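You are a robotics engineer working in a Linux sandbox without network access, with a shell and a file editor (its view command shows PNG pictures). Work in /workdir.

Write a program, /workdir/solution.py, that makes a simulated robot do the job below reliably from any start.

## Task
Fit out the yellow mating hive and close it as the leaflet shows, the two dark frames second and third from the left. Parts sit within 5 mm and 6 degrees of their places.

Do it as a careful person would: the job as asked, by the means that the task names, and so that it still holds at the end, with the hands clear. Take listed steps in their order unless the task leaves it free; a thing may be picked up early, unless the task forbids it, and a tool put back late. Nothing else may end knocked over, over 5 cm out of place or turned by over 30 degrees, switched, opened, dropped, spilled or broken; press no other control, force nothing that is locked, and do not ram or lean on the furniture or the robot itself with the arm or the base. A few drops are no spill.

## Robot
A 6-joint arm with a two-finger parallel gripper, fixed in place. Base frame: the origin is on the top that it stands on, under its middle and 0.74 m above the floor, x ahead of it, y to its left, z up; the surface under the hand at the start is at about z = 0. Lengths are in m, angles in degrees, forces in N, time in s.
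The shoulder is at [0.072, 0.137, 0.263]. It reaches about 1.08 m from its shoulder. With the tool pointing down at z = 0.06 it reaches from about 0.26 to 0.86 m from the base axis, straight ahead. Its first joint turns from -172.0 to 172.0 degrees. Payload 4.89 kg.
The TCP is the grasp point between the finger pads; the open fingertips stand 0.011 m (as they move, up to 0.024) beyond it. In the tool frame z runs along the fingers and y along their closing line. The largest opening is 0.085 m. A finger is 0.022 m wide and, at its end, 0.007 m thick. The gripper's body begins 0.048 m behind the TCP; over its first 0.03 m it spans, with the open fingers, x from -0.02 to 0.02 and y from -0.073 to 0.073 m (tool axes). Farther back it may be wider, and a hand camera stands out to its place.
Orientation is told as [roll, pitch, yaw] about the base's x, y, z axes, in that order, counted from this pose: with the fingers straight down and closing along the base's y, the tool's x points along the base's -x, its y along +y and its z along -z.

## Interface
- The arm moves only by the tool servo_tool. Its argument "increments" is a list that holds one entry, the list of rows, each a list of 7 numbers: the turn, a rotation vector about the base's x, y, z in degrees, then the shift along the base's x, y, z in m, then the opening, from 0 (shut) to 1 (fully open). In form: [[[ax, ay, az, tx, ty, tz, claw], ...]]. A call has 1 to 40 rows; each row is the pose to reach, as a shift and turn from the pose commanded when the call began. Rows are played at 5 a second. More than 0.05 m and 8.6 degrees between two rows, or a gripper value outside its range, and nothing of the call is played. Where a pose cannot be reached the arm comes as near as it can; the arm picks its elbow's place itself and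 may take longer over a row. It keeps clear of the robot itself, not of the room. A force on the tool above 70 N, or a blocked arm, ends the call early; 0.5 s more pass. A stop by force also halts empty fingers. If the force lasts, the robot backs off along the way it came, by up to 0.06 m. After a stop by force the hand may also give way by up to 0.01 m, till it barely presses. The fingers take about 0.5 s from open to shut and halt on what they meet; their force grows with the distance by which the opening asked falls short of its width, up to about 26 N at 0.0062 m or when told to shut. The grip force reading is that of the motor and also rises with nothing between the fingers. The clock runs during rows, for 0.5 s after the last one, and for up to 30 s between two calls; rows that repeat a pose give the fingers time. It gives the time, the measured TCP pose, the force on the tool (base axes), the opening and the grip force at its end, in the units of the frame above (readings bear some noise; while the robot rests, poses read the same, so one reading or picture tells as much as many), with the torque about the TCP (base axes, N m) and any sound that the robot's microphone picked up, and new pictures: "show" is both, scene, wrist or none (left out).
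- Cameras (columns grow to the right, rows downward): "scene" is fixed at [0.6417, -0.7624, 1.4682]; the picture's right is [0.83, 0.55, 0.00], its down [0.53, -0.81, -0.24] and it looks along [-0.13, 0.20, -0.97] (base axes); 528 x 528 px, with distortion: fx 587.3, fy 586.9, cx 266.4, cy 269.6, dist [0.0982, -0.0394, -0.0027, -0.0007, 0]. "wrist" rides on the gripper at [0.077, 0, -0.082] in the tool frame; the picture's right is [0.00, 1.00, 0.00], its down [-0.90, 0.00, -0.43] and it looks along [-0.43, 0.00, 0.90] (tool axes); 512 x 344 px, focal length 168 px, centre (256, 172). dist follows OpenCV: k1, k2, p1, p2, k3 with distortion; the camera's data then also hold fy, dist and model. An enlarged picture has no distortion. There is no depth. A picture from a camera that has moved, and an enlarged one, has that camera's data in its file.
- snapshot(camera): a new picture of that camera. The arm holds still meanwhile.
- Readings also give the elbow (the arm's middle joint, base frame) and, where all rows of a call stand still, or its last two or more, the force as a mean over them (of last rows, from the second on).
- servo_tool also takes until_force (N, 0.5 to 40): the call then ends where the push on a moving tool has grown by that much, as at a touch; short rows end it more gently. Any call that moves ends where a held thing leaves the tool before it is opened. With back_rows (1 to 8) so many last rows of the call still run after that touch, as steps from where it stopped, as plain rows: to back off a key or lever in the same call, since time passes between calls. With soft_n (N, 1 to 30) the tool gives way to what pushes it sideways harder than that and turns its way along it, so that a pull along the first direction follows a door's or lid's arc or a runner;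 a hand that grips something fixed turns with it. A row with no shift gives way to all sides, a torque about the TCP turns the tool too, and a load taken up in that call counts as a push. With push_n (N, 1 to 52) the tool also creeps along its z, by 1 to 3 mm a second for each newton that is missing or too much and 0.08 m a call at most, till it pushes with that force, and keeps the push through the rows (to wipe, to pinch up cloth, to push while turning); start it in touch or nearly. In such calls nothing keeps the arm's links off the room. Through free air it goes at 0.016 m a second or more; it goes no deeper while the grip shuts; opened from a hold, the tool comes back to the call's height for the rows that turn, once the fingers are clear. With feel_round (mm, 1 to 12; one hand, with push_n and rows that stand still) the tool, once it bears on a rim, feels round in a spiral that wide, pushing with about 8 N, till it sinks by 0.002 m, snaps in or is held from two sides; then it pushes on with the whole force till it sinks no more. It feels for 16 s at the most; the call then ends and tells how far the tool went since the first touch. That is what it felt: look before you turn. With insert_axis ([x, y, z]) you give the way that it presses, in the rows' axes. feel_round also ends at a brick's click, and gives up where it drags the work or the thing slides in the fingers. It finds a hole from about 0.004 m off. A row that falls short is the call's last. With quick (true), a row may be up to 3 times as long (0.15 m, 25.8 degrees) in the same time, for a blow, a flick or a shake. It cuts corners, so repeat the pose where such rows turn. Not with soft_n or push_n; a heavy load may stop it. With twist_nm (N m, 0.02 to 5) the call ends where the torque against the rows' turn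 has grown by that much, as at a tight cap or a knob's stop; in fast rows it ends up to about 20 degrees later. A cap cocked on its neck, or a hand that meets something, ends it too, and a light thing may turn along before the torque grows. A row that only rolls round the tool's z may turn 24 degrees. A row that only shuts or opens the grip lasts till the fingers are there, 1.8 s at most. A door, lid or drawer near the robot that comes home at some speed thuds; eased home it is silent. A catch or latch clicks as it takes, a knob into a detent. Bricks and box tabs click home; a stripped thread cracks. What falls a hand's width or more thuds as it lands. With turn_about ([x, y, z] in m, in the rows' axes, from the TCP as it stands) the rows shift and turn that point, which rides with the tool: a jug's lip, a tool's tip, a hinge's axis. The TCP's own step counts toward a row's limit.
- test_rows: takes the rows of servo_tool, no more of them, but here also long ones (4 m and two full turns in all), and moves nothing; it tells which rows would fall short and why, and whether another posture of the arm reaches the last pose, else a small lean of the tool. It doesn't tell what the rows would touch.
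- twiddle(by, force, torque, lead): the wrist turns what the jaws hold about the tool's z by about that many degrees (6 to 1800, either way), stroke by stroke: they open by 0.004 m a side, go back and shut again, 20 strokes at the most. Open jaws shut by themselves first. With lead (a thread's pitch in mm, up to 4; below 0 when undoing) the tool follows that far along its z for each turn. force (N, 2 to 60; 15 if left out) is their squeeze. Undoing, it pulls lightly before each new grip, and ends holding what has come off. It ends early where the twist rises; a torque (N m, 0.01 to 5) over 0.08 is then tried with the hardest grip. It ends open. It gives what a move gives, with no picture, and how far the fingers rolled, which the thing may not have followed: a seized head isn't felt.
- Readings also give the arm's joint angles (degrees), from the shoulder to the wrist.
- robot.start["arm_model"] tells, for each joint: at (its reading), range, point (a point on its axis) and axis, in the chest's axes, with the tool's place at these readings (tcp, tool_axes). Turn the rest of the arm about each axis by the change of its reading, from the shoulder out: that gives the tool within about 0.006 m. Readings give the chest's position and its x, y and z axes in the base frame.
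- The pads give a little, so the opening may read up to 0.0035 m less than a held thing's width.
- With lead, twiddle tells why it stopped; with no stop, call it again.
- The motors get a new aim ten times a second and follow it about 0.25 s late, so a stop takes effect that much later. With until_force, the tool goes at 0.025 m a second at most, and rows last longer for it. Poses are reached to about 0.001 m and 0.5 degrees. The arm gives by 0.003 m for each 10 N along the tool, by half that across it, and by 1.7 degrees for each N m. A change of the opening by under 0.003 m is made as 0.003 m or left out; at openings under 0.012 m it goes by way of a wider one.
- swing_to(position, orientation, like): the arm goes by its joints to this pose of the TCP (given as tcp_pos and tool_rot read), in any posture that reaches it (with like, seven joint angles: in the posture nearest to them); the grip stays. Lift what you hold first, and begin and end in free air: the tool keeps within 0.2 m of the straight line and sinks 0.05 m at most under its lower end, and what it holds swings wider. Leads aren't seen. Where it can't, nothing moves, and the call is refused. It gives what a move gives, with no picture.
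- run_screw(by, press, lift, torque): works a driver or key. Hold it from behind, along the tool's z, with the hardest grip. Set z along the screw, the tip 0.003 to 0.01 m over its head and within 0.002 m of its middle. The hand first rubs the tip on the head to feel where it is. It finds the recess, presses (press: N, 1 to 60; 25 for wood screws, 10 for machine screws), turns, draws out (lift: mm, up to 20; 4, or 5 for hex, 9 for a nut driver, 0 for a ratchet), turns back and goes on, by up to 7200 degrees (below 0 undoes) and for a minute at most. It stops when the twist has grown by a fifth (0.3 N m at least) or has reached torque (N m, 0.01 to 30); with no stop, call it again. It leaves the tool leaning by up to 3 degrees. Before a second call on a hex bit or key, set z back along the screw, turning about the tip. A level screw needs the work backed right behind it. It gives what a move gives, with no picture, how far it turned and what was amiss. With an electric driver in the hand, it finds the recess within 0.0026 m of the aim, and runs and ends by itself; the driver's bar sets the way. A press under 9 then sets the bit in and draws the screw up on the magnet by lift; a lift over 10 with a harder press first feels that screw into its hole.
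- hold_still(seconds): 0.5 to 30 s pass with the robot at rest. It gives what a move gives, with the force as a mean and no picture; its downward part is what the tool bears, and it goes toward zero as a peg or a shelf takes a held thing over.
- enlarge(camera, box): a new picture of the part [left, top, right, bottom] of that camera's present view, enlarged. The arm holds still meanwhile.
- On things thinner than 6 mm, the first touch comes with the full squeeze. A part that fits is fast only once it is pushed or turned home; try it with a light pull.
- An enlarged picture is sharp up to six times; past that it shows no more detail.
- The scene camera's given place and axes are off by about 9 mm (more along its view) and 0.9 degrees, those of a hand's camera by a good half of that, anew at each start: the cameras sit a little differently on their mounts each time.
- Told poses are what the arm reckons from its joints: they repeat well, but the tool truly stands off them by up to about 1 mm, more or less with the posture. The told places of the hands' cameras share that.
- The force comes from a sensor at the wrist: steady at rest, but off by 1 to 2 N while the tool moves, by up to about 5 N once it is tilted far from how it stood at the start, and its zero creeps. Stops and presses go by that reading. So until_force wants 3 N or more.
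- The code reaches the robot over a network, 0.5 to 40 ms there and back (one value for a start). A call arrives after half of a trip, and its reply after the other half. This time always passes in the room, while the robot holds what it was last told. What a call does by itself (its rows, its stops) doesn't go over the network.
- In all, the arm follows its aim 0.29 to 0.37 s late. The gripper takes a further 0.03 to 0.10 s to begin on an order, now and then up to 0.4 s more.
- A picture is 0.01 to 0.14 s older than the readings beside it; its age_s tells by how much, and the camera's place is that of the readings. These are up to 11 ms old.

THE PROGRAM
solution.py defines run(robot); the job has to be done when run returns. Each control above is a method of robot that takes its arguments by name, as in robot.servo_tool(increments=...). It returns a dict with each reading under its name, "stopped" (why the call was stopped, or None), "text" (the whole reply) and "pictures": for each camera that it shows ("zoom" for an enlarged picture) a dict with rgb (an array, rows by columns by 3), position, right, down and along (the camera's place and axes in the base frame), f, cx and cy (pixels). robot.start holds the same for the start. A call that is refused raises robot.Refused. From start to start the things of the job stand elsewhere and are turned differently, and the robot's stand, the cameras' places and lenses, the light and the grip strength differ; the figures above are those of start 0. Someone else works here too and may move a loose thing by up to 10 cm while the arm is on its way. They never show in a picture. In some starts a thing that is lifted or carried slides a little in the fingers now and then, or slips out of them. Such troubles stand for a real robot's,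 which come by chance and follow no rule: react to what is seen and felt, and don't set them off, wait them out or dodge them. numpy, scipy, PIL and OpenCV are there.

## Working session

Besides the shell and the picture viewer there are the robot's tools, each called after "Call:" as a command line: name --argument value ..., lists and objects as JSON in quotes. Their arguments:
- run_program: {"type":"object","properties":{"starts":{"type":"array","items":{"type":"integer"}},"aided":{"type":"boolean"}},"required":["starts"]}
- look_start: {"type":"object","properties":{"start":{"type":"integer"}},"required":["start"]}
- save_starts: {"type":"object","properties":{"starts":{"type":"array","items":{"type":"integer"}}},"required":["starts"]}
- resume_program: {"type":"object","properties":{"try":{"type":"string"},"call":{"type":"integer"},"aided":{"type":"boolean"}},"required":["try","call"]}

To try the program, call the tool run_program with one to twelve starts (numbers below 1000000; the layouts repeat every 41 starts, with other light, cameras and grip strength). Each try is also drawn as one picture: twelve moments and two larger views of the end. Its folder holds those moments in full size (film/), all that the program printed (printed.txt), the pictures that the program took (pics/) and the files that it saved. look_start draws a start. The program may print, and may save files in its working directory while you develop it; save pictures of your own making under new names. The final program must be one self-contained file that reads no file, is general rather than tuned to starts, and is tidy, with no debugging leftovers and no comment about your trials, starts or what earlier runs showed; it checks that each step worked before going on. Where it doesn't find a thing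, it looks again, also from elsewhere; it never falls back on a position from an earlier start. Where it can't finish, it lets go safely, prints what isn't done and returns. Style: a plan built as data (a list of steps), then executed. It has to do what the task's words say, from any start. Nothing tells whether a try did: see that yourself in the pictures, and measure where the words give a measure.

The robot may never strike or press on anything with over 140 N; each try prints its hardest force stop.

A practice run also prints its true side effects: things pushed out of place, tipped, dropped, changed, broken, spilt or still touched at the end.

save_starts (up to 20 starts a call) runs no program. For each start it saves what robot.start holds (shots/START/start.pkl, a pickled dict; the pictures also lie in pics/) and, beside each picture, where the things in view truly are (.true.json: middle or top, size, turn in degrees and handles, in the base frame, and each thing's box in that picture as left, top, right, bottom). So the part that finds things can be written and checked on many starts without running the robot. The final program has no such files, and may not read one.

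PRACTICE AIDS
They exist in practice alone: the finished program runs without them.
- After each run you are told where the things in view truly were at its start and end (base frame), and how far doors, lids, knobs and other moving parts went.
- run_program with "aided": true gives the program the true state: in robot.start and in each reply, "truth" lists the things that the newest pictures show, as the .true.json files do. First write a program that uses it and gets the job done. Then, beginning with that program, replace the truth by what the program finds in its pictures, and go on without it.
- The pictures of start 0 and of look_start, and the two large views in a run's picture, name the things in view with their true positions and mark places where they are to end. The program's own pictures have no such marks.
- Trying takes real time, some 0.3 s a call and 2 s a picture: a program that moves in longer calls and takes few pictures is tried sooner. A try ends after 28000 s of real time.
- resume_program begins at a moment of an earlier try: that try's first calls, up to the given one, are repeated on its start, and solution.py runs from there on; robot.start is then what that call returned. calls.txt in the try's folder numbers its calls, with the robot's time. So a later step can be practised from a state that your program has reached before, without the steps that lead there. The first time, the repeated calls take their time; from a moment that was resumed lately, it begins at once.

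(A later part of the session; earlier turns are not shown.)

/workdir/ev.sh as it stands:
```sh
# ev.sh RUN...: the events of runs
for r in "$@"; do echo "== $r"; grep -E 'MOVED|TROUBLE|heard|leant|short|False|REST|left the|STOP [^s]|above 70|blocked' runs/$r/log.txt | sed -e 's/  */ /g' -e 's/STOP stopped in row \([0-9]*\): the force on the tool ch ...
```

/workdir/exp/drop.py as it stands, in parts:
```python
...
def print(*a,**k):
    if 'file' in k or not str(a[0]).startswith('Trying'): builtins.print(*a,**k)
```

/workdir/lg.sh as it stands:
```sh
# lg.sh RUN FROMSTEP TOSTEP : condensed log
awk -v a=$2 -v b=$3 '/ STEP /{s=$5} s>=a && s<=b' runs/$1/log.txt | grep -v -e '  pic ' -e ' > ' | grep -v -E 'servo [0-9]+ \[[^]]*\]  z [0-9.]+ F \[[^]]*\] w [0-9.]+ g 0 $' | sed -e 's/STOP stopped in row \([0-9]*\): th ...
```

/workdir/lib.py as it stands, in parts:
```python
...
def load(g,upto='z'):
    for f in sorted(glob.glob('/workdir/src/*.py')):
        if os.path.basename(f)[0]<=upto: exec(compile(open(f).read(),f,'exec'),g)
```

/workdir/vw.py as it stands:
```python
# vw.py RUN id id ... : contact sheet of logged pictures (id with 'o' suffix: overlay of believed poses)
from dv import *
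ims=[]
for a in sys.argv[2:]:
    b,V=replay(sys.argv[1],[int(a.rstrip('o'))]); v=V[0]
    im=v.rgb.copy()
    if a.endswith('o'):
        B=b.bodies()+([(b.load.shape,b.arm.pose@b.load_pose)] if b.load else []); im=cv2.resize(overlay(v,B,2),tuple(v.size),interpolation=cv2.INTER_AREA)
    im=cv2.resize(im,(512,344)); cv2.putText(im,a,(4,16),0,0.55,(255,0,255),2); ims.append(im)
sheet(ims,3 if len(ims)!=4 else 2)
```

Call:
run_program --starts '[24,26,53,54,55,56]' --aided true

```text
start 24: the program ran to its end; ended at 877 s after 349 calls; force stops 0; side effects: none; picture: runs/031_start24/film.png
truly, at the start (base frame, m): mating hive body middle [0.612, 0.039, 0.059], turned 145.0 degrees; pale wax frame middle [0.261, -0.217, 0.06], turned 47.0 degrees; dark comb frame middle [0.383, -0.085, 0.06], turned 47.0 degrees; dark comb frame middle [0.292, -0.184, 0.06], turned 47.0 degrees; pale wax frame middle [0.353, -0.118, 0.06], turned 47.0 degrees; pale wax frame middle [0.413, -0.052, 0.06], turned 47.0 degrees; bee candy block middle [0.829, 0.321, 0.053], turned -39.0 degrees; bee candy block middle [0.706, 0.313, 0.053], turned -159.0 degrees; entrance slide middle [0.855, 0.281, 0.032], turned 39.0 degrees; hive feeder middle [0.689, 0.24, 0.056], turned 39.0 degrees; queen excluder middle [0.322, -0.151, 0.057], turned 47.0 degrees; crown board middle [0.917, 0.184, 0.019], turned -156.0 degrees; queen cage middle [0.78, 0.399, 0.037], turned -156.0 degrees; feed hole cork middle [0.832, 0.404, 0.019], turned -47.0 degrees; hive roof middle [0.444, -0.266, 0.039], turned 46.0 degrees
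truly, at the end (base frame, m): mating hive body middle [0.611, 0.039, 0.059], turned 145.0 degrees; pale wax frame middle [0.605, 0.023, 0.068], turned 145.0 degrees; dark comb frame middle [0.655, -0.013, 0.068], turned 145.0 degrees; dark comb frame middle [0.631, 0.005, 0.068], turned 145.0 degrees; pale wax frame middle [0.578, 0.039, 0.068], turned 145.0 degrees; pale wax frame middle [0.68, -0.03, 0.068], turned 145.0 degrees; entrance slide middle [0.673, 0.069, 0.038], turned 145.0 degrees; queen excluder middle [0.554, 0.057, 0.065], turned 145.0 degrees; crown board middle [0.601, 0.024, 0.124], turned 145.0 degrees; queen cage middle [0.642, -0.005, 0.106], turned 155.0 degrees; feed hole cork middle [0.528, 0.076, 0.124], turned -130.0 degrees; hive roof middle [0.601, 0.024, 0.131], turned 145.0 degrees
Trying again: the arm was stopped on its way (stopped in row 16: the held thing left the tool; the commanded pose is now the measured one).
ALL DONE
calls 349 pics 123 robot s 877 real s 1177

start 26: the program ran to its end; ended at 926 s after 386 calls; force stops 0; side effects: none; picture: runs/031_start26/film.png
truly, at the start (base frame, m): mating hive body middle [0.639, -0.044, 0.059], turned -47.0 degrees; pale wax frame middle [0.253, -0.275, 0.06], turned 45.0 degrees; dark comb frame middle [0.379, -0.147, 0.06], turned 45.0 degrees; dark comb frame middle [0.285, -0.243, 0.06], turned 45.0 degrees; pale wax frame middle [0.348, -0.179, 0.06], turned 45.0 degrees; pale wax frame middle [0.411, -0.115, 0.06], turned 45.0 degrees; bee candy block middle [0.767, 0.248, 0.053], turned -46.0 degrees; bee candy block middle [0.819, 0.16, 0.053], turned -98.0 degrees; entrance slide middle [0.894, 0.225, 0.032], turned 44.0 degrees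; hive feeder middle [0.732, 0.169, 0.056], turned 44.0 degrees; queen excluder middle [0.316, -0.211, 0.057], turned 45.0 degrees; crown board middle [0.911, 0.093, 0.019], turned 42.0 degrees; queen cage middle [0.831, 0.276, 0.037], turned 107.0 degrees; feed hole cork middle [0.747, 0.337, 0.011], turned -134.0 degrees; hive roof middle [0.456, -0.318, 0.039], turned 45.0 degrees; mating hive leaflet middle [0.304, 0.287, 0.133], turned 38.0 degrees
truly, at the end (base frame, m): mating hive body middle [0.64, -0.044, 0.059], turned -47.0 degrees; pale wax frame middle [0.672, -0.051, 0.068], turned 133.0 degrees; dark comb frame middle [0.629, -0.006, 0.068], turned 133.0 degrees; dark comb frame middle [0.609, 0.017, 0.068], turned 133.0 degrees; pale wax frame middle [0.587, 0.039, 0.068], turned 133.0 degrees; pale wax frame middle [0.65, -0.028, 0.068], turned 133.0 degrees; bee candy block middle [0.694, -0.116, 0.063], turned -46.0 degrees; bee candy block middle [0.733, -0.08, 0.063], turned -46.0 degrees; entrance slide middle [0.572, -0.06, 0.038], turned -47.0 degrees; hive feeder middle [0.714, -0.096, 0.062], turned -47.0 degrees; queen excluder middle [0.693, -0.072, 0.065], turned 133.0 degrees; crown board middle [0.903, 0.086, 0.019], turned 42.0 degrees; queen cage middle [0.83, 0.276, 0.037], turned 107.0 degrees; feed hole cork middle [0.747, 0.337, 0.011], turned -134.0 degrees; hive roof middle [0.456, -0.318, 0.039], turned 45.0 degrees
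Trying again: the dark frame would not go into its place.
Trying again: the fingers missed the crown board.
Trying again: the fingers missed the crown board.
Trying again: the fingers missed the crown board.
Stopped: the fingers missed the crown board. Not done: lay the crown board on, its big hole over the feeder; put the cork in the big hole; hang the queen cage in the small hole; put the roof on.
calls 386 pics 137 robot s 926 real s 1197

start 53: the program ran to its end; ended at 993 s after 394 calls; force stops 0; side effects: none; picture: runs/031_start53/film.png
truly, at the start (base frame, m): mating hive body middle [0.605, -0.009, 0.059], turned -58.0 degrees; pale wax frame middle [0.257, -0.281, 0.06], turned 45.0 degrees; dark comb frame middle [0.384, -0.153, 0.06], turned 45.0 degrees; dark comb frame middle [0.288, -0.249, 0.06], turned 45.0 degrees; pale wax frame middle [0.352, -0.185, 0.06], turned 45.0 degrees; pale wax frame middle [0.416, -0.122, 0.06], turned 45.0 degrees; bee candy block middle [0.756, 0.116, 0.053], turned 163.0 degrees; bee candy block middle [0.787, 0.246, 0.053], turned -19.0 degrees; entrance slide middle [0.827, 0.168, 0.014], turned 30.0 degrees; hive feeder middle [0.688, 0.177, 0.056], turned 40.0 degrees; queen excluder middle [0.32, -0.217, 0.057], turned 45.0 degrees; crown board middle [0.89, 0.108, 0.019], turned 40.0 degrees; queen cage middle [0.836, 0.268, 0.037], turned -99.0 degrees; feed hole cork middle [0.846, 0.341, 0.019], turned -4.0 degrees; hive roof middle [0.443, -0.378, 0.038], turned 51.0 degrees; mating hive leaflet middle [0.346, 0.309, 0.133], turned 40.0 degrees
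truly, at the end (base frame, m): mating hive body middle [0.606, -0.011, 0.059], turned -58.0 degrees; pale wax frame middle [0.257, -0.28, 0.06], turned 45.0 degrees; dark comb frame middle [0.587, 0.056, 0.068], turned 122.0 degrees; dark comb frame middle [0.604, 0.029, 0.068], turned 122.0 degrees; pale wax frame middle [0.571, 0.081, 0.068], turned 122.0 degrees; pale wax frame middle [0.416, -0.122, 0.06], turned 45.0 degrees; bee candy block middle [0.648, -0.089, 0.063], turned 122.0 degrees; bee candy block middle [0.693, -0.062, 0.063], turned -58.0 degrees; entrance slide middle [0.537, -0.013, 0.038], turned -58.0 degrees; hive feeder middle [0.669, -0.076, 0.062], turned -58.0 degrees; queen excluder middle [0.652, -0.048, 0.065], turned 122.0 degrees; crown board middle [0.891, 0.108, 0.019], turned 40.0 degrees; queen cage middle [0.836, 0.268, 0.037], turned -99.0 degrees; feed hole cork middle [0.846, 0.341, 0.019], turned -4.0 degrees; hive roof middle [0.443, -0.377, 0.038], turned 51.0 degrees
Trying again: the hive is not where it was.
Trying again: the pale frame is not where it was.
Trying again: no way was found to take the pale frame.
Trying again: no way was found to take the pale frame.
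Trying again: no way was found to take the pale frame.
Stopped: no way was found to take the pale frame. Not done: hang a pale frame fourth from the left; hang a pale frame fifth from the left; lay the crown board on, its big hole over the feeder; put the cork in the big hole; hang the queen cage in the small hole; put the roof on.
calls 394 pics 154 robot s 993 real s 1303

start 54: the program ran to its end; ended at 927 s after 386 calls; force stops 0; side effects: none; picture: runs/031_start54/film.png
truly, at the start (base frame, m): mating hive body middle [0.691, -0.029, 0.059], turned 137.0 degrees; pale wax frame middle [0.278, -0.258, 0.06], turned 46.0 degrees; dark comb frame middle [0.402, -0.128, 0.06], turned 46.0 degrees; dark comb frame middle [0.309, -0.226, 0.06], turned 46.0 degrees; pale wax frame middle [0.371, -0.161, 0.06], turned 46.0 degrees; pale wax frame middle [0.433, -0.095, 0.06], turned 46.0 degrees; bee candy block middle [0.766, 0.273, 0.053], turned 45.0 degrees; bee candy block middle [0.714, 0.263, 0.053], turned 35.0 degrees; entrance slide middle [0.86, 0.283, 0.014], turned -45.0 degrees; hive feeder middle [0.787, 0.166, 0.056], turned -144.0 degrees; queen excluder middle [0.34, -0.193, 0.057], turned 46.0 degrees; crown board middle [0.998, 0.2, 0.019], turned 35.0 degrees; queen cage middle [0.831, 0.232, 0.037], turned 88.0 degrees; feed hole cork middle [0.882, 0.406, 0.019], turned 90.0 degrees; hive roof middle [0.547, -0.247, 0.039], turned 55.0 degrees; mating hive leaflet middle [0.316, 0.328, 0.133], turned 43.0 degrees
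truly, at the end (base frame, m): mating hive body middle [0.689, -0.026, 0.059], turned 137.0 degrees; pale wax frame middle [0.656, -0.022, 0.068], turned 137.0 degrees; dark comb frame middle [0.724, -0.086, 0.068], turned 137.0 degrees; dark comb frame middle [0.701, -0.064, 0.068], turned 137.0 degrees; pale wax frame middle [0.747, -0.106, 0.068], turned 137.0 degrees; pale wax frame middle [0.678, -0.044, 0.068], turned 137.0 degrees; entrance slide middle [0.755, -0.007, 0.039], turned 137.0 degrees; queen excluder middle [0.634, -0.002, 0.065], turned 137.0 degrees; crown board middle [0.675, -0.04, 0.124], turned 137.0 degrees; queen cage middle [0.712, -0.074, 0.106], turned 36.0 degrees; feed hole cork middle [0.61, 0.021, 0.124], turned 108.0 degrees; hive roof middle [0.674, -0.04, 0.131], turned 137.0 degrees
Trying again: the candy block did not come up.
Trying again: the pale frame did not come up.
ALL DONE
calls 386 pics 137 robot s 926 real s 1198

start 55: the program ran to its end; ended at 889 s after 372 calls; force stops 0; side effects: none; picture: runs/031_start55/film.png
truly, at the start (base frame, m): mating hive body middle [0.565, 0.021, 0.059], turned -119.0 degrees; pale wax frame middle [0.265, -0.287, 0.06], turned 44.0 degrees; dark comb frame middle [0.396, -0.163, 0.06], turned 44.0 degrees; dark comb frame middle [0.298, -0.256, 0.06], turned 44.0 degrees; pale wax frame middle [0.363, -0.194, 0.06], turned 44.0 degrees; pale wax frame middle [0.428, -0.132, 0.06], turned 44.0 degrees; bee candy block middle [0.731, 0.238, 0.053], turned 45.0 degrees; bee candy block middle [0.827, 0.151, 0.053], turned -136.0 degrees; entrance slide middle [0.818, 0.32, 0.014], turned 140.0 degrees; hive feeder middle [0.707, 0.163, 0.056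], turned 45.0 degrees; queen excluder middle [0.33, -0.225, 0.057], turned 44.0 degrees; crown board middle [0.914, 0.111, 0.019], turned 45.0 degrees; queen cage middle [0.798, 0.238, 0.037], turned -23.0 degrees; feed hole cork middle [0.61, 0.282, 0.011], turned -1.0 degrees; hive roof middle [0.458, -0.361, 0.039], turned 44.0 degrees; mating hive leaflet middle [0.325, 0.274, 0.133], turned 36.0 degrees
truly, at the end (base frame, m): mating hive body middle [0.565, 0.019, 0.059], turned -119.0 degrees; pale wax frame middle [0.567, -0.013, 0.068], turned 61.0 degrees; dark comb frame middle [0.612, 0.069, 0.068], turned 61.0 degrees; dark comb frame middle [0.598, 0.042, 0.068], turned 61.0 degrees; pale wax frame middle [0.583, 0.015, 0.068], turned 61.0 degrees; pale wax frame middle [0.627, 0.096, 0.068], turned 62.0 degrees; queen excluder middle [0.553, -0.039, 0.065], turned 61.0 degrees; crown board middle [0.582, 0.011, 0.124], turned -119.0 degrees; queen cage middle [0.606, 0.056, 0.106], turned -60.0 degrees; feed hole cork middle [0.539, -0.068, 0.124], turned -25.0 degrees; hive roof middle [0.58, 0.009, 0.131], turned 61.0 degrees
Trying again: the pale frame did not come up.
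ALL DONE
calls 372 pics 127 robot s 889 real s 1169

start 56: the program ran to its end; ended at 862 s after 338 calls; force stops 0; side effects: none; picture: runs/031_start56/film.png
truly, at the start (base frame, m): mating hive body middle [0.646, 0.009, 0.059], turned -116.0 degrees; pale wax frame middle [0.264, -0.229, 0.06], turned 47.0 degrees; dark comb frame middle [0.386, -0.097, 0.06], turned 47.0 degrees; dark comb frame middle [0.295, -0.196, 0.06], turned 47.0 degrees; pale wax frame middle [0.356, -0.13, 0.06], turned 47.0 degrees; pale wax frame middle [0.417, -0.063, 0.06], turned 47.0 degrees; bee candy block middle [0.817, 0.218, 0.053], turned -97.0 degrees; bee candy block middle [0.8, 0.316, 0.053], turned 46.0 degrees; entrance slide middle [0.794, 0.415, 0.009], turned -148.0 degrees; hive feeder middle [0.728, 0.205, 0.056], turned 24.0 degrees; queen excluder middle [0.325, -0.163, 0.057], turned 47.0 degrees; crown board middle [0.914, 0.182, 0.019], turned 45.0 degrees; queen cage middle [0.655, 0.281, 0.037], turned -55.0 degrees; feed hole cork middle [0.649, 0.386, 0.011], turned 67.0 degrees; hive roof middle [0.469, -0.265, 0.039], turned 47.0 degrees; frame board middle [0.406, -0.208, 0.049], turned 47.0 degrees
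truly, at the end (base frame, m): mating hive body middle [0.646, 0.007, 0.059], turned -117.0 degrees; entrance slide middle [0.608, 0.065, 0.039], turned -117.0 degrees; hive roof middle [0.663, -0.001, 0.131], turned 63.0 degrees
ALL DONE
calls 338 pics 116 robot s 862 real s 1147
```

```bash
cd /workdir; N=24 bash ev.sh 031_start26 031_start53; bash lg.sh 031_start26 14 14 | head -50
```

```text
== 031_start26
 32 91 251 MOVED leaflet [10 11 0] yaw 38.0 30.0 tilt 0 since 22
 207 488 781 TROUBLE the dark frame would not go into its place
 333 806 1105 TROUBLE the fingers missed the crown board
 349 843 1135 TROUBLE the fingers missed the crown board
 366 880 1163 TROUBLE the fingers missed the crown board
 382 915 1190 TROUBLE the fingers missed the crown board
== 031_start53
 17 27 183 recognise excluder [0, 1, 2, 3, 4, 5, 6, 7] False q [0.53 0.53 0.09 0.08] None 4s
 17 27 187 recognise excluder [0, 1, 2, 3, 4, 5, 6, 7] False q [0.52 0.53 0.25 0.22] None 4s
 55 134 310 recognise pale frame [19, 20, 21] False q [0.98 0.95 0.92 0.81] None 1s
 55 134 314 recognise pale frame [19, 20, 21] False q [1.08 0.99 0.91 0.79] None 4s
 61 157 350 recognise pale frame [22, 23, 24] False q [0.22 0.95 0.93 0.92] None 15s
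 81 230 441 transfer entrance slide to hive REST cost 3.1 lean 23,30 width 50.0 open 74.0 rise 30 drop 0 grip [-0.0 6.2 61.9] 5s
 90 258 480 recognise hive [35, 36] False q [0.53 0.52 0.52 0.51] [605 -8 60] err[0.1 0.7 1.1] dyaw 0.0 tilt 0.1/0.0 6s
 90 258 480 TROUBLE the hive is not where it was
 117 323 561 transfer entrance slide to hive REST cost 3.6 lean 38,14 width 50.0 open 74.0 rise 60 drop 0 grip [-0.0 2.0 63.6] 4s
 281 712 1022 recognise pale frame [103] False q [0.38 0.61 0.42 0.41] [353 -184 60] err[0.9 1.0 0.4] dyaw -0.2 tilt 0.0/0.0 1s
 281 712 1022 TROUBLE the pale frame is not where it was
 317 810 1125 recognise pale frame [116, 117] False q [0.43 0.19 0.18 0.15] [417 -121 60] err[0.6 1.5 0.3] dyaw -0.1 tilt 0.0/0.0 2s
 329 832 1160 TROUBLE no way was found to take the pale frame
 346 881 1200 TROUBLE no way was found to take the pale frame
 363 917 1233 TROUBLE no way was found to take the pale frame
 380 955 1264 recognise pale frame [146, 147] False q [0.48 0.50 0.47 0.24] [416 -121 60] err[0.3 1.4 0.3] dyaw 0.0 tilt 0.0/0.0 1s
 393 979 1295 TROUBLE no way was found to take the pale frame
 323 783 1089 STEP 14 lay the crown board on, its big hole over the feeder
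 327 790 1094 recognise crown board [116, 117] True q [1.15] [910 94 18] err[-1.0 1.2 -0.7] dyaw 0.3 tilt 0.2/0.0 0s
 327 790 1094 transfer crown board to hive final cost 1.2 lean 0,0 width 54.0 open 78.0 rise 60 drop 0 grip [7.0 0.0 30.4] 0s
 331 800 1101 recognise crown board [118] True q [1.19] [911 93 18] err[-0.3 0.5 -0.6] dyaw 0.3 tilt 0.2/0.0 0s
 332 805 1104 servo 17 [1 -0 -65] u4.0 z 37.9 F [-0.9 0.4 1.1] w 78.8 g 0 
 333 806 1105 servo 3 [0 0 0] z 38.6 F [-1.8 1.3 2.1] w 60.0 g 44 
 333 806 1105 TROUBLE the fingers missed the crown board
 335 811 1108 servo 14 [-0 -0 65] u8 z 103.3 F [-0.8 0.1 0.3] w 65.2 g 0 
 341 823 1121 recognise hive [119, 120, 121] True q [1.10] [639 -44 60] err[-1.3 0.2 1.0] dyaw 0.3 tilt 0.1/0.0 3s
 341 823 1121 recognise feeder [119, 120, 121] True q [0.86] [714 -96 61] err[-0.4 -0.2 -1.1] dyaw 0.1 tilt 0.0/0.0 0s
 345 833 1127 recognise crown board [122, 123] True q [1.08] [908 92 18] err[-0.8 1.3 -0.7] dyaw 0.3 tilt 0.2/0.0 0s
 345 833 1127 transfer crown board to hive final cost 2.1 lean 11,11 width 54.0 open 78.0 rise 60 drop 0 grip [7.0 2.2 32.2] 0s
 347 838 1131 recognise crown board [124] True q [1.10] [908 92 18] err[-1.1 1.0 -0.6] dyaw 0.4 tilt 0.2/0.0 0s
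 348 841 1133 servo 16 [8 -10 -64] u4.0 z 39.2 F [0.2 0.3 1.0] w 78.0 g 0 
 349 843 1135 servo 3 [0 0 0] z 40.1 F [-0.5 0.5 2.5] w 60.0 g 44 
 349 843 1135 TROUBLE the fingers missed the crown board
 351 848 1138 servo 15 [-9 10 64] u8 z 102.9 F [0.2 0.3 0.0] w 65.2 g 0 
 358 862 1149 recognise hive [125, 126, 127] True q [0.99] [639 -44 60] err[-1.4 0.3 1.0] dyaw 0.3 tilt 0.1/0.0 2s
 358 862 1150 recognise feeder [125, 126, 127] True q [0.73 0.55 0.46 0.42] [713 -95 61] err[-1.2 0.8 -0.6] dyaw -0.2 tilt 0.1/0.0 1s
 362 871 1156 recognise crown board [128, 129] True q [1.18] [906 90 19] err[-1.3 1.3 -0.1] dyaw 0.3 tilt 0.2/0.0 0s
 362 871 1156 transfer crown board to hive final cost 2.1 lean 12,12 width 54.0 open 78.0 rise 60 drop 0 grip [7.0 -2.2 32.2] 0s
 364 874 1159 recognise crown board [130] True q [1.18] [906 91 19] err[-1.1 1.6 -0.1] dyaw 0.4 tilt 0.2/0.0 0s
 365 878 1161 servo 17 [-9 10 -64] u4.0 z 40.0 F [-1.7 0.2 0.6] w 78.0 g 0 
 366 880 1163 servo 3 [0 0 0] z 40.7 F [-3.9 -0.1 11.3] w 60.0 g 45 
 366 880 1163 TROUBLE the fingers missed the crown board
 368 885 1166 servo 15 [9 -10 64] u8 z 103.2 F [-1.9 0.9 0.6] w 65.2 g 0 
 374 897 1177 recognise hive [131, 132, 133] True q [1.06] [639 -44 60] err[-1.4 0.1 1.1] dyaw 0.3 tilt 0.1/0.0 2s
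 374 897 1177 recognise feeder [131, 132, 133] True q [0.72 0.53 0.51 0.45] [713 -96 61] err[-1.2 0.3 -0.8] dyaw 0.3 tilt 0.1/0.0 1s
 378 907 1184 recognise crown board [134, 135] True q [1.17] [904 88 18] err[-1.1 0.3 -0.6] dyaw 0.4 tilt 0.2/0.0 0s
 378 907 1184 transfer crown board to hive final cost 2.2 lean 0,0 width 54.0 open 78.0 rise 60 drop 0 grip [7.0 0.0 30.4] 0s
 380 910 1186 recognise crown board [136] True q [1.18] [904 89 18] err[-1.3 0.7 -0.5] dyaw 0.4 tilt 0.2/0.0 0s
 381 914 1188 servo 16 [-1 0 -65] u4.0 z 37.7 F [-0.7 0.5 1.2] w 78.0 g 0 
 382 915 1190 servo 3 [0 0 0] z 38.0 F [-1.0 0.0 0.6] w 60.0 g 45 
 382 915 1190 TROUBLE the fingers missed the crown board
 384 920 1193 servo 14 [0 0 65] u8 z 103.1 F [-0.6 0.8 0.4] w 65.2 g 0 
```

```bash
cd /workdir && bash lg.sh 031_start53 11 12 | head -90
```

```text
 275 696 1006 STEP 11 hang a pale frame first from the left
 279 705 1016 recognise pale frame [101, 102] True q [0.62 0.61 0.53 0.52] [353 -184 60] err[0.9 1.0 0.4] dyaw -0.2 tilt 0.0/0.0 1s
 279 705 1017 transfer pale frame to hive final cost 4.3 lean 0,0 width 16.0 open 40.0 rise 110 drop 4 grip [-0.0 0.0 106.7] 1s
 281 712 1022 recognise pale frame [103] False q [0.38 0.61 0.42 0.41] [353 -184 60] err[0.9 1.0 0.4] dyaw -0.2 tilt 0.0/0.0 1s
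 281 712 1022 TROUBLE the pale frame is not where it was
 288 725 1032 recognise hive [104, 105, 106] True q [1.14] [606 -10 60] err[0.2 1.2 1.3] dyaw -0.1 tilt 0.2/0.0 1s
 288 725 1032 recognise feeder [104, 105, 106] True q [0.57 0.30 0.28 0.04] [669 -75 61] err[0.4 1.0 -0.5] dyaw -0.5 tilt 0.2/0.0 1s
 294 737 1055 recognise pale frame [107, 108, 109] True q [0.80 0.95 0.95 0.95] [417 -121 60] err[0.6 1.5 0.3] dyaw -0.1 tilt 0.0/0.0 14s
 294 737 1055 recognise pale frame [107, 108, 109] True q [0.81] [417 -121 60] err[0.5 1.5 0.3] dyaw -0.1 tilt 0.3/0.0 0s
 299 755 1072 recognise pale frame [110, 111] True q [0.78 0.91 0.48 0.30] [353 -184 60] err[1.0 1.0 0.5] dyaw -0.3 tilt 0.1/0.0 7s
 299 755 1073 transfer pale frame to hive final cost 5.5 lean 11,11 width 16.0 open 40.0 rise 110 drop 4 grip [0.0 -3.9 106.3] 1s
 302 770 1082 recognise pale frame [112] True q [0.87] [353 -184 60] err[0.9 0.7 0.3] dyaw -0.2 tilt 0.1/0.0 0s
 303 774 1084 servo 17 [9 -10 -64] u4.0 z 122.6 F [0.1 -0.4 1.5] w 39.5 g 0 
 304 776 1086 servo 3 [0 0 0] z 122.7 F [0.1 -0.2 1.2] w 16.1 g 42 
 305 782 1092 servo 27 [0 0 110] u12 z 233.1 F [0.0 -0.3 0.2] w 16.1 g 42 
 306 786 1096 servo 19 [218 261 -3] z 229.6 F [0.4 0.2 1.1] w 16.1 g 42 
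 308 786 1097 load pale frame [113, 114] q [0.49 0.46] moved [-0.5 -0.3 0.6] [-0.2 -0.0 0.0] err[0.2 0.5 -0.2] dyaw -0.1 tilt 0.3/0.0
 308 786 1099 recognise hive [113, 114] True q [1.11] [607 -10 60] err[0.5 0.9 1.2] dyaw -0.0 tilt 0.2/0.0 2s
 309 796 1108 servo 39 [-0 -0 -89] u4.0 z 140.9 F [0.4 0.5 1.1] w 16.1 g 42 
 310 798 1110 servo 7 [-0 0 -7] u4.0 z 134.1 F [0.4 0.8 1.2] w 16.1 g 42 
 312 803 1116 servo 14 [-11 -7 64] u8 z 197.6 F [0.7 0.9 0.6] w 20.8 g 0 
 313 803 1116 sits_well pale frame True q [1.57] off [0.8] 0.0 err[0.8 1.1 -0.5] dyaw -0.0 tilt 0.2/0.0
 313 803 1116 STEP 12 hang a pale frame fourth from the left
 317 810 1125 recognise pale frame [116, 117] False q [0.43 0.19 0.18 0.15] [417 -121 60] err[0.6 1.5 0.3] dyaw -0.1 tilt 0.0/0.0 2s
 323 822 1133 recognise pale frame [118, 119, 120] True q [0.83 0.83] [416 -121 61] err[0.2 1.5 0.7] dyaw -0.1 tilt 0.0/0.0 0s
 329 832 1153 recognise pale frame [121, 122, 123] True q [0.62 0.62 0.60 0.35] [417 -121 60] err[0.7 1.2 0.4] dyaw -0.2 tilt 0.0/0.0 12s
 329 832 1160 TROUBLE no way was found to take the pale frame
 336 861 1179 recognise hive [124, 125, 126] True q [1.05] [606 -10 60] err[0.1 1.3 1.0] dyaw -0.1 tilt 0.2/0.0 1s
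 336 861 1179 recognise feeder [124, 125, 126] True q [0.40 0.39 0.36 0.12] [669 -75 61] err[0.1 0.7 -1.2] dyaw -0.6 tilt 0.2/0.0 1s
 342 874 1188 recognise pale frame [127, 128, 129] True q [0.83] [417 -121 60] err[0.6 1.4 -0.1] dyaw -0.1 tilt 0.2/0.0 0s
 346 881 1193 recognise pale frame [130, 131] True q [0.86] [416 -121 60] err[0.4 1.3 0.5] dyaw -0.2 tilt 0.3/0.0 0s
 346 881 1200 TROUBLE no way was found to take the pale frame
 353 900 1212 recognise hive [132, 133, 134] True q [1.05] [606 -10 60] err[0.4 1.2 1.1] dyaw -0.1 tilt 0.2/0.0 1s
 353 900 1213 recognise feeder [132, 133, 134] True q [0.58 0.32 0.31 0.05] [670 -75 61] err[0.5 1.0 -0.9] dyaw -0.8 tilt 0.2/0.0 1s
 359 911 1221 recognise pale frame [135, 136, 137] True q [0.91 0.91] [416 -121 60] err[0.5 0.9 0.3] dyaw -0.0 tilt 0.0/0.0 0s
 363 917 1226 recognise pale frame [138, 139] True q [0.57 0.55 0.31 0.27] [416 -121 60] err[0.3 1.4 0.3] dyaw 0.0 tilt 0.0/0.0 1s
 363 917 1233 TROUBLE no way was found to take the pale frame
 370 936 1248 recognise hive [140, 141, 142] True q [1.02] [606 -10 60] err[0.2 1.4 1.3] dyaw -0.1 tilt 0.2/0.0 1s
 370 936 1249 recognise feeder [140, 141, 142] True q [0.46 0.30 0.28 0.28] [670 -75 61] err[0.8 1.1 -0.8] dyaw -1.1 tilt 0.2/0.0 1s
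 376 948 1258 recognise pale frame [143, 144, 145] True q [0.85 0.83] [416 -121 60] err[0.4 1.2 -0.1] dyaw -0.3 tilt 0.0/0.0 0s
 380 955 1264 recognise pale frame [146, 147] False q [0.48 0.50 0.47 0.24] [416 -121 60] err[0.3 1.4 0.3] dyaw 0.0 tilt 0.0/0.0 1s
 387 970 1276 recognise pale frame [148, 149, 150] True q [1.01] [416 -120 60] err[0.4 1.7 0.2] dyaw -0.0 tilt 0.2/0.0 0s
 393 979 1291 recognise pale frame [151, 152, 153] True q [0.70 0.72 0.71 0.71] [417 -121 60] err[0.6 1.4 0.3] dyaw -0.1 tilt 0.0/0.0 7s
 393 979 1295 TROUBLE no way was found to take the pale frame
```

```bash
cd /workdir && python vw.py 031_start26 116o 117o 118o 124o && cp tmp/a.png tmp/b.png && python vw.py 031_start53 0 19 20o 35o 36o 101o 103o 107o 116o; grep -h 'transfer crown' runs/0[23]*/log.txt | awk '{print $12,$13,$14,$15}' | sort | uniq -c; bash lg.sh 031_start53 0 2 | grep -E 'recognise|calibrate' | cut -c1-150; python - <<'EOF'
import pickle,glob
for r in sorted(glob.glob('/workdir/runs/0[23][1-9]_*/log.pkl')):
    try: S=pickle.load(open(r,'rb'))[1][-1]; print(r.split('/')[3],S['gains'].round(3),end=' | ')
    except Exception as e: pass
EOF
```

```text
     26 lean 0,0 width 16.0
      2 lean 0,0 width 54.0
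      2 lean 11,11 width 16.0
      1 lean 11,11 width 54.0
      2 lean 11,12 width 54.0
      1 lean 12,12 width 54.0
      2 lean 23,0 width 54.0
      1 lean 31,21 width 16.0
 17 27 27 calibrate [2.7 -1.5 3.2] [0.30 -0.13 0.02] 
 17 27 49 recognise hive [0, 1, 2, 3, 4, 5, 6, 7] True q [0.05 0.98 0.98 0.81] [605 -4 60] err[-0.2 5.1 0.7] dyaw 0.5 tilt 0.1/0.0 22s
 17 27 51 calibrate [3.6 -2.0 3.5] [-0.05 -0.47 0.22] err[-0.7 1.1 0.9] dyaw 0.1 tilt 0.1/0.0
 17 27 75 recognise leaflet [0, 1, 2, 3, 4, 5, 6, 7] True q [1.25 1.25 1.23 1.21] [346 310 133] err[0.0 0.7 0.3] dyaw -0.1 tilt 0.1/0.0 24s
 17 27 87 recognise basin [0, 1, 2, 3, 4, 5, 6, 7] True q [1.10 1.15 0.78 0.75] [592 614 49] 12s
 17 27 96 recognise roof [0, 1, 2, 3, 4, 5, 6, 7] True q [0.77 0.76 0.72 0.21] [444 -387 29] err[0.6 -9.1 -9.3] dyaw -1.7 tilt 0.0/3.0 10s
 17 27 107 recognise crown board [0, 1, 2, 3, 4, 5, 6, 7] True q [0.48 0.68 0.66 0.49] [892 108 16] err[1.7 0.2 -3.0] dyaw 0.6 tilt 0.0/0.0 11s
 17 27 116 recognise parts board [0, 1, 2, 3, 4, 5, 6, 7] True q [0.56 0.60 0.45 0.45] [827 182 27] 9s
 17 27 119 recognise feeder [0, 1, 2, 3, 4, 5, 6, 7] True q [1.22 1.24 1.23] [688 178 53] err[0.3 1.0 -3.5] dyaw 0.9 tilt 0.0/0.0 3s
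 17 27 125 recognise candy block [0, 1, 2, 3, 4, 5, 6, 7] True q [1.08 1.41 1.21 1.20] [787 247 50] err[-0.0 0.5 -2.8] dyaw 0.9 tilt 0.0/0.0 6s
 17 27 131 recognise candy block [0, 1, 2, 3, 4, 5, 6, 7] True q [1.08 1.20 1.17 1.11] [744 122 63] err[-11.7 6.0 9.5] dyaw 64.1 tilt 0.0/0.0 6s
 17 27 141 recognise queen cage [0, 1, 2, 3, 4, 5, 6, 7] True q [0.92 0.93 0.92 0.91] [835 268 35] err[-0.6 0.5 -2.5] dyaw 0.0 tilt 0.0/0.0 10s
 17 27 170 recognise entrance slide [0, 1, 2, 3, 4, 5, 6, 7] True q [1.14 1.17 1.17 1.15] [825 177 23] err[-2.1 8.6 9.0] dyaw -174.6 tilt 57.4/54.0 28
 17 27 179 recognise cork [0, 1, 2, 3, 4, 5, 6, 7] True q [0.95 0.96 0.95 0.41] [851 342 12] err[4.8 1.3 -7.1] dyaw 0.0 tilt 0.0/0.0 9s
 17 27 183 recognise excluder [0, 1, 2, 3, 4, 5, 6, 7] False q [0.53 0.53 0.09 0.08] None 4s
 17 27 187 recognise excluder [0, 1, 2, 3, 4, 5, 6, 7] False q [0.52 0.53 0.25 0.22] None 4s
 21 62 213 recognise leaflet [8, 9] True q [1.37] [346 309 133] err[0.1 -0.1 0.2] dyaw -0.4 tilt 0.2/0.0 0s
 34 91 249 recognise leaflet [10, 11] True q [1.38 1.39] [346 310 134] err[0.3 0.7 0.5] dyaw -0.2 tilt 0.3/0.0 0s
 43 108 272 recognise hive [12, 13, 14, 15] True q [1.35] [605 -8 60] err[0.1 0.7 1.3] dyaw -0.0 tilt 0.1/0.0 1s
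 43 108 274 calibrate [3.5 -2.2 3.5] [-0.06 -0.43 0.22] err[0.1 0.7 1.1] dyaw 0.0 tilt 0.1/0.0
 49 121 287 recognise crown board [16, 17, 18] True q [0.97 0.96] [890 109 18] err[0.3 1.2 -0.7] dyaw 0.2 tilt 0.0/0.0 0s
 49 121 287 recognise parts board [16, 17, 18] True q [1.36] [826 184 26] 0s
 49 121 287 recognise feeder [16, 17, 18] True q [1.24 1.24] [688 178 55] err[0.4 1.0 -1.4] dyaw 0.1 tilt 0.0/0.0 0s
 49 121 288 recognise candy block [16, 17, 18] True q [1.08 1.04] [787 247 53] err[-0.3 0.9 -0.5] dyaw 2.1 tilt 0.0/0.0 0s
 49 121 289 recognise candy block [16, 17, 18] True q [0.55 1.03 1.02 1.00] [755 117 52] err[-0.8 1.1 -1.1] dyaw 0.6 tilt 0.0/0.0 1s
 49 121 289 recognise queen cage [16, 17, 18] True q [0.86 0.86] [836 268 37] err[-0.4 0.3 -0.2] dyaw 0.0 tilt 0.0/0.0 0s
 49 121 290 recognise entrance slide [16, 17, 18] True q [1.10 1.23 1.06 0.96] [827 169 15] err[-0.3 0.7 0.6] dyaw -0.7 tilt 54.6/54.0 1s
 49 121 290 recognise cork [16, 17, 18] True q [0.97 0.99] [845 341 19] err[-0.7 0.2 -0.4] dyaw 0.0 tilt 0.0/0.0 0s
 55 134 304 recognise roof [19, 20, 21] True q [0.70 0.70 0.70 0.53] [443 -376 37] err[0.4 1.9 -0.8] dyaw -0.2 tilt 3.5/3.0 2s
 55 134 304 recognise excluder [19, 20, 21] True q [1.19 1.20 1.19 0.19] [321 -215 57] err[1.0 1.7 0.5] dyaw -0.8 tilt 0.0/0.0 1s
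 55 134 307 recognise pale frame [19, 20, 21] True q [0.81 0.97 0.89 0.85] [353 -185 61] err[1.1 0.3 1.4] dyaw -0.1 tilt 0.0/0.0 1s
 55 134 309 recognise pale frame [19, 20, 21] True q [0.98 1.03 0.99 0.81] [417 -118 60] err[0.9 3.6 0.0] dyaw 0.4 tilt 0.0/0.0 1s
 55 134 310 recognise pale frame [19, 20, 21] False q [0.98 0.95 0.92 0.81] None 1s
 55 134 314 recognise pale frame [19, 20, 21] False q [1.08 0.99 0.91 0.79] None 4s
 55 134 316 recognise dark frame [19, 20, 21] True q [0.93 1.07 1.02 1.02] [385 -153 61] err[0.6 -0.2 1.2] dyaw 0.0 tilt 0.0/0.0 2s
 55 134 318 recognise dark frame [19, 20, 21] True q [0.93 1.02 0.95 0.87] [290 -249 61] err[2.4 -0.5 0.6] dyaw -0.2 tilt 0.0/0.0 2s
 61 157 350 recognise pale frame [22, 23, 24] False q [0.22 0.95 0.93 0.92] None 15s
 67 180 389 recognise pale frame [25, 26, 27] True q [0.97 0.97 0.89 0.84] [417 -120 63] err[0.6 2.0 3.4] dyaw -0.3 tilt 0.0/0.0 21s
 74 214 416 recognise pale frame [28, 29, 30] True q [0.92 0.91] [416 -120 60] err[0.4 1.6 -0.3] dyaw 0.2 tilt 0.0/0.0 0s
021_start10 [0.994 1.    0.982] | 021_start11 [1.012 1.    0.953] | 021_start4 [1.012 1.    0.982] | 021_start6 [0.982 1.    1.012] | 021_start7 [0.988 1.    0.942] | 021_start9 [1.006 1.    1.   ] | 022_start12 [1.012 1.    1.   ] | 022_start13 [1.037 1.    0.982] | 022_start14 [0.994 1.    0.988] | 022_start15 [0.953 1.    1.037] | 022_start16 [1.018 1.    0.965] | 022_start19 [1.024 1.    0.97 ] | 023_start0 [1.012 1.    0.982] | 023_start17 [1.012 1.    1.006] | 023_start18 [0.994 1.    1.006] | 023_start20 [0.97  1.    1.037] | 023_start21 [1.012 1.    1.006] | 023_start22 [1.03  1.    0.982] | 028_start0 [1.012 1.    0.982] | 028_start23 [0.988 1.    1.   ] | 028_start24 [1.03 1.   0.97] | 028_start25 [1.    1.    0.994] | 028_start5 [0.959 1.    1.018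] | 028_start8 [0.994 1.    1.006] | 029_start24 [1.03 1.   0.97] | 031_start24 [1.03 1.   0.97] | 031_start26 [0.988 1.    1.018] | 031_start53 [1.018 1.    0.97 ] | 031_start54 [1.006 1.    0.994] | 031_start55 [1.081 1.    0.953] | 031_start56 [1.024 1.    0.994] | 
```

View /workdir/tmp/b.png

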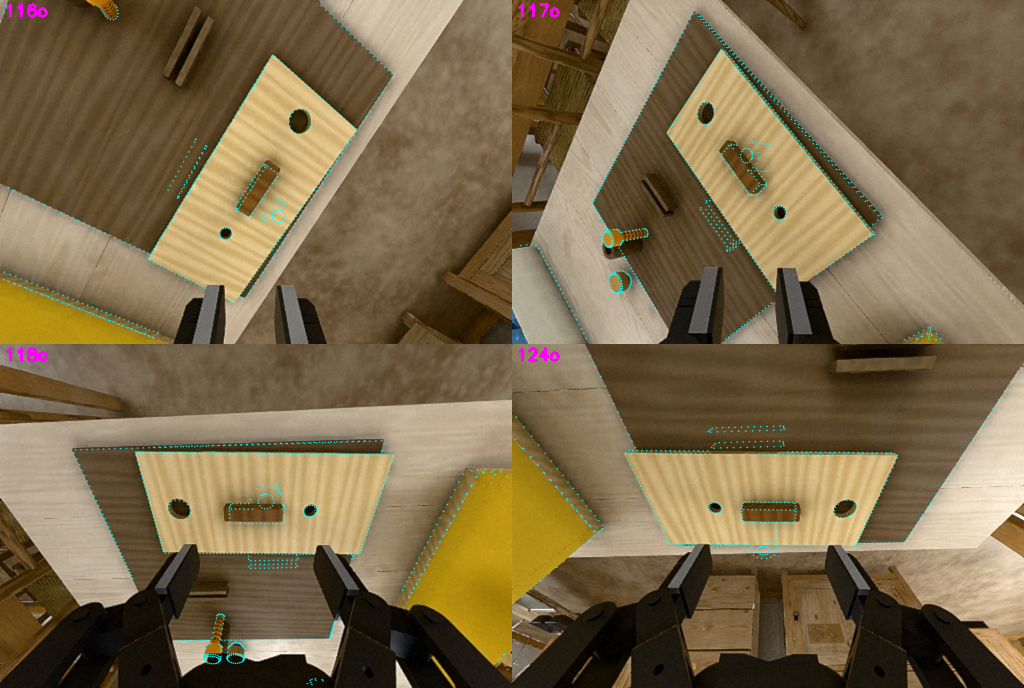

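View /workdir/tmp/a.png

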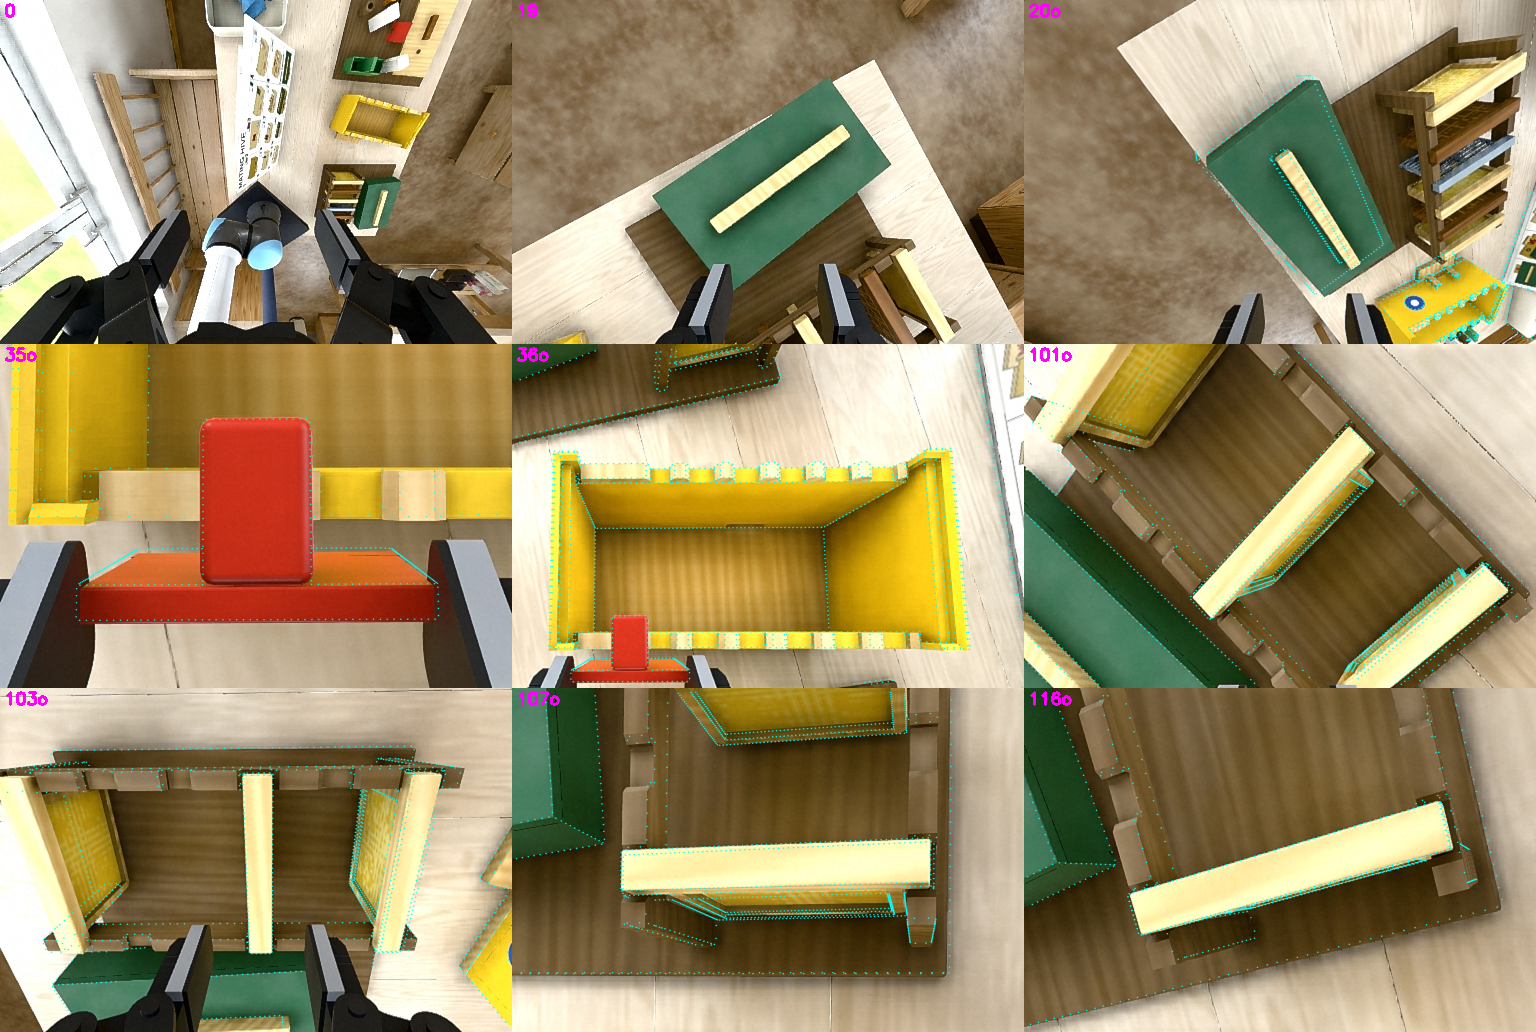

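Call:
save_starts --starts '[41,42,43,44,45,46,47,48,49,50,51,52,53,54,55,56,57,58,59,60]'

```text
shots/41: start.pkl, pics/000_scene.true.json, pics/000_wrist.true.json
shots/42: start.pkl, pics/000_scene.true.json, pics/000_wrist.true.json
shots/43: start.pkl, pics/000_scene.true.json, pics/000_wrist.true.json
shots/44: start.pkl, pics/000_scene.true.json, pics/000_wrist.true.json
shots/45: start.pkl, pics/000_scene.true.json, pics/000_wrist.true.json
shots/46: start.pkl, pics/000_scene.true.json, pics/000_wrist.true.json
shots/47: start.pkl, pics/000_scene.true.json, pics/000_wrist.true.json
shots/48: start.pkl, pics/000_scene.true.json, pics/000_wrist.true.json
shots/49: start.pkl, pics/000_scene.true.json, pics/000_wrist.true.json
shots/50: start.pkl, pics/000_scene.true.json, pics/000_wrist.true.json
shots/51: start.pkl, pics/000_scene.true.json, pics/000_wrist.true.json
shots/52: start.pkl, pics/000_scene.true.json, pics/000_wrist.true.json
shots/53: start.pkl, pics/000_scene.true.json, pics/000_wrist.true.json
shots/54: start.pkl, pics/000_scene.true.json, pics/000_wrist.true.json
shots/55: start.pkl, pics/000_scene.true.json, pics/000_wrist.true.json
shots/56: start.pkl, pics/000_scene.true.json, pics/000_wrist.true.json
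shots/57: start.pkl, pics/000_scene.true.json, pics/000_wrist.true.json
shots/58: start.pkl, pics/000_scene.true.json, pics/000_wrist.true.json
shots/59: start.pkl, pics/000_scene.true.json, pics/000_wrist.true.json
shots/60: start.pkl, pics/000_scene.true.json, pics/000_wrist.true.json
```

Call:
save_starts --starts '[61,62,63,64,65,66,67,82,83,84,85,86,87,88,89,90,91,92,93,94]'

```text
shots/61: start.pkl, pics/000_scene.true.json, pics/000_wrist.true.json
shots/62: start.pkl, pics/000_scene.true.json, pics/000_wrist.true.json
shots/63: start.pkl, pics/000_scene.true.json, pics/000_wrist.true.json
shots/64: start.pkl, pics/000_scene.true.json, pics/000_wrist.true.json
shots/65: start.pkl, pics/000_scene.true.json, pics/000_wrist.true.json
shots/66: start.pkl, pics/000_scene.true.json, pics/000_wrist.true.json
shots/67: start.pkl, pics/000_scene.true.json, pics/000_wrist.true.json
shots/82: start.pkl, pics/000_scene.true.json, pics/000_wrist.true.json
shots/83: start.pkl, pics/000_scene.true.json, pics/000_wrist.true.json
shots/84: start.pkl, pics/000_scene.true.json, pics/000_wrist.true.json
shots/85: start.pkl, pics/000_scene.true.json, pics/000_wrist.true.json
shots/86: start.pkl, pics/000_scene.true.json, pics/000_wrist.true.json
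shots/87: start.pkl, pics/000_scene.true.json, pics/000_wrist.true.json
shots/88: start.pkl, pics/000_scene.true.json, pics/000_wrist.true.json
shots/89: start.pkl, pics/000_scene.true.json, pics/000_wrist.true.json
shots/90: start.pkl, pics/000_scene.true.json, pics/000_wrist.true.json
shots/91: start.pkl, pics/000_scene.true.json, pics/000_wrist.true.json
shots/92: start.pkl, pics/000_scene.true.json, pics/000_wrist.true.json
shots/93: start.pkl, pics/000_scene.true.json, pics/000_wrist.true.json
shots/94: start.pkl, pics/000_scene.true.json, pics/000_wrist.true.json
```

Call:
save_starts --starts '[95,96,97,98,99,100,101,102,103,104,105,106,107,108,123,124,125,126,127,128]'

```text
shots/95: start.pkl, pics/000_scene.true.json, pics/000_wrist.true.json
shots/96: start.pkl, pics/000_scene.true.json, pics/000_wrist.true.json
shots/97: start.pkl, pics/000_scene.true.json, pics/000_wrist.true.json
shots/98: start.pkl, pics/000_scene.true.json, pics/000_wrist.true.json
shots/99: start.pkl, pics/000_scene.true.json, pics/000_wrist.true.json
shots/100: start.pkl, pics/000_scene.true.json, pics/000_wrist.true.json
shots/101: start.pkl, pics/000_scene.true.json, pics/000_wrist.true.json
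shots/102: start.pkl, pics/000_scene.true.json, pics/000_wrist.true.json
shots/103: start.pkl, pics/000_scene.true.json, pics/000_wrist.true.json
shots/104: start.pkl, pics/000_scene.true.json, pics/000_wrist.true.json
shots/105: start.pkl, pics/000_scene.true.json, pics/000_wrist.true.json
shots/106: start.pkl, pics/000_scene.true.json, pics/000_wrist.true.json
shots/107: start.pkl, pics/000_scene.true.json, pics/000_wrist.true.json
shots/108: start.pkl, pics/000_scene.true.json, pics/000_wrist.true.json
shots/123: start.pkl, pics/000_scene.true.json, pics/000_wrist.true.json
shots/124: start.pkl, pics/000_scene.true.json, pics/000_wrist.true.json
shots/125: start.pkl, pics/000_scene.true.json, pics/000_wrist.true.json
shots/126: start.pkl, pics/000_scene.true.json, pics/000_wrist.true.json
shots/127: start.pkl, pics/000_scene.true.json, pics/000_wrist.true.json
shots/128: start.pkl, pics/000_scene.true.json, pics/000_wrist.true.json
```

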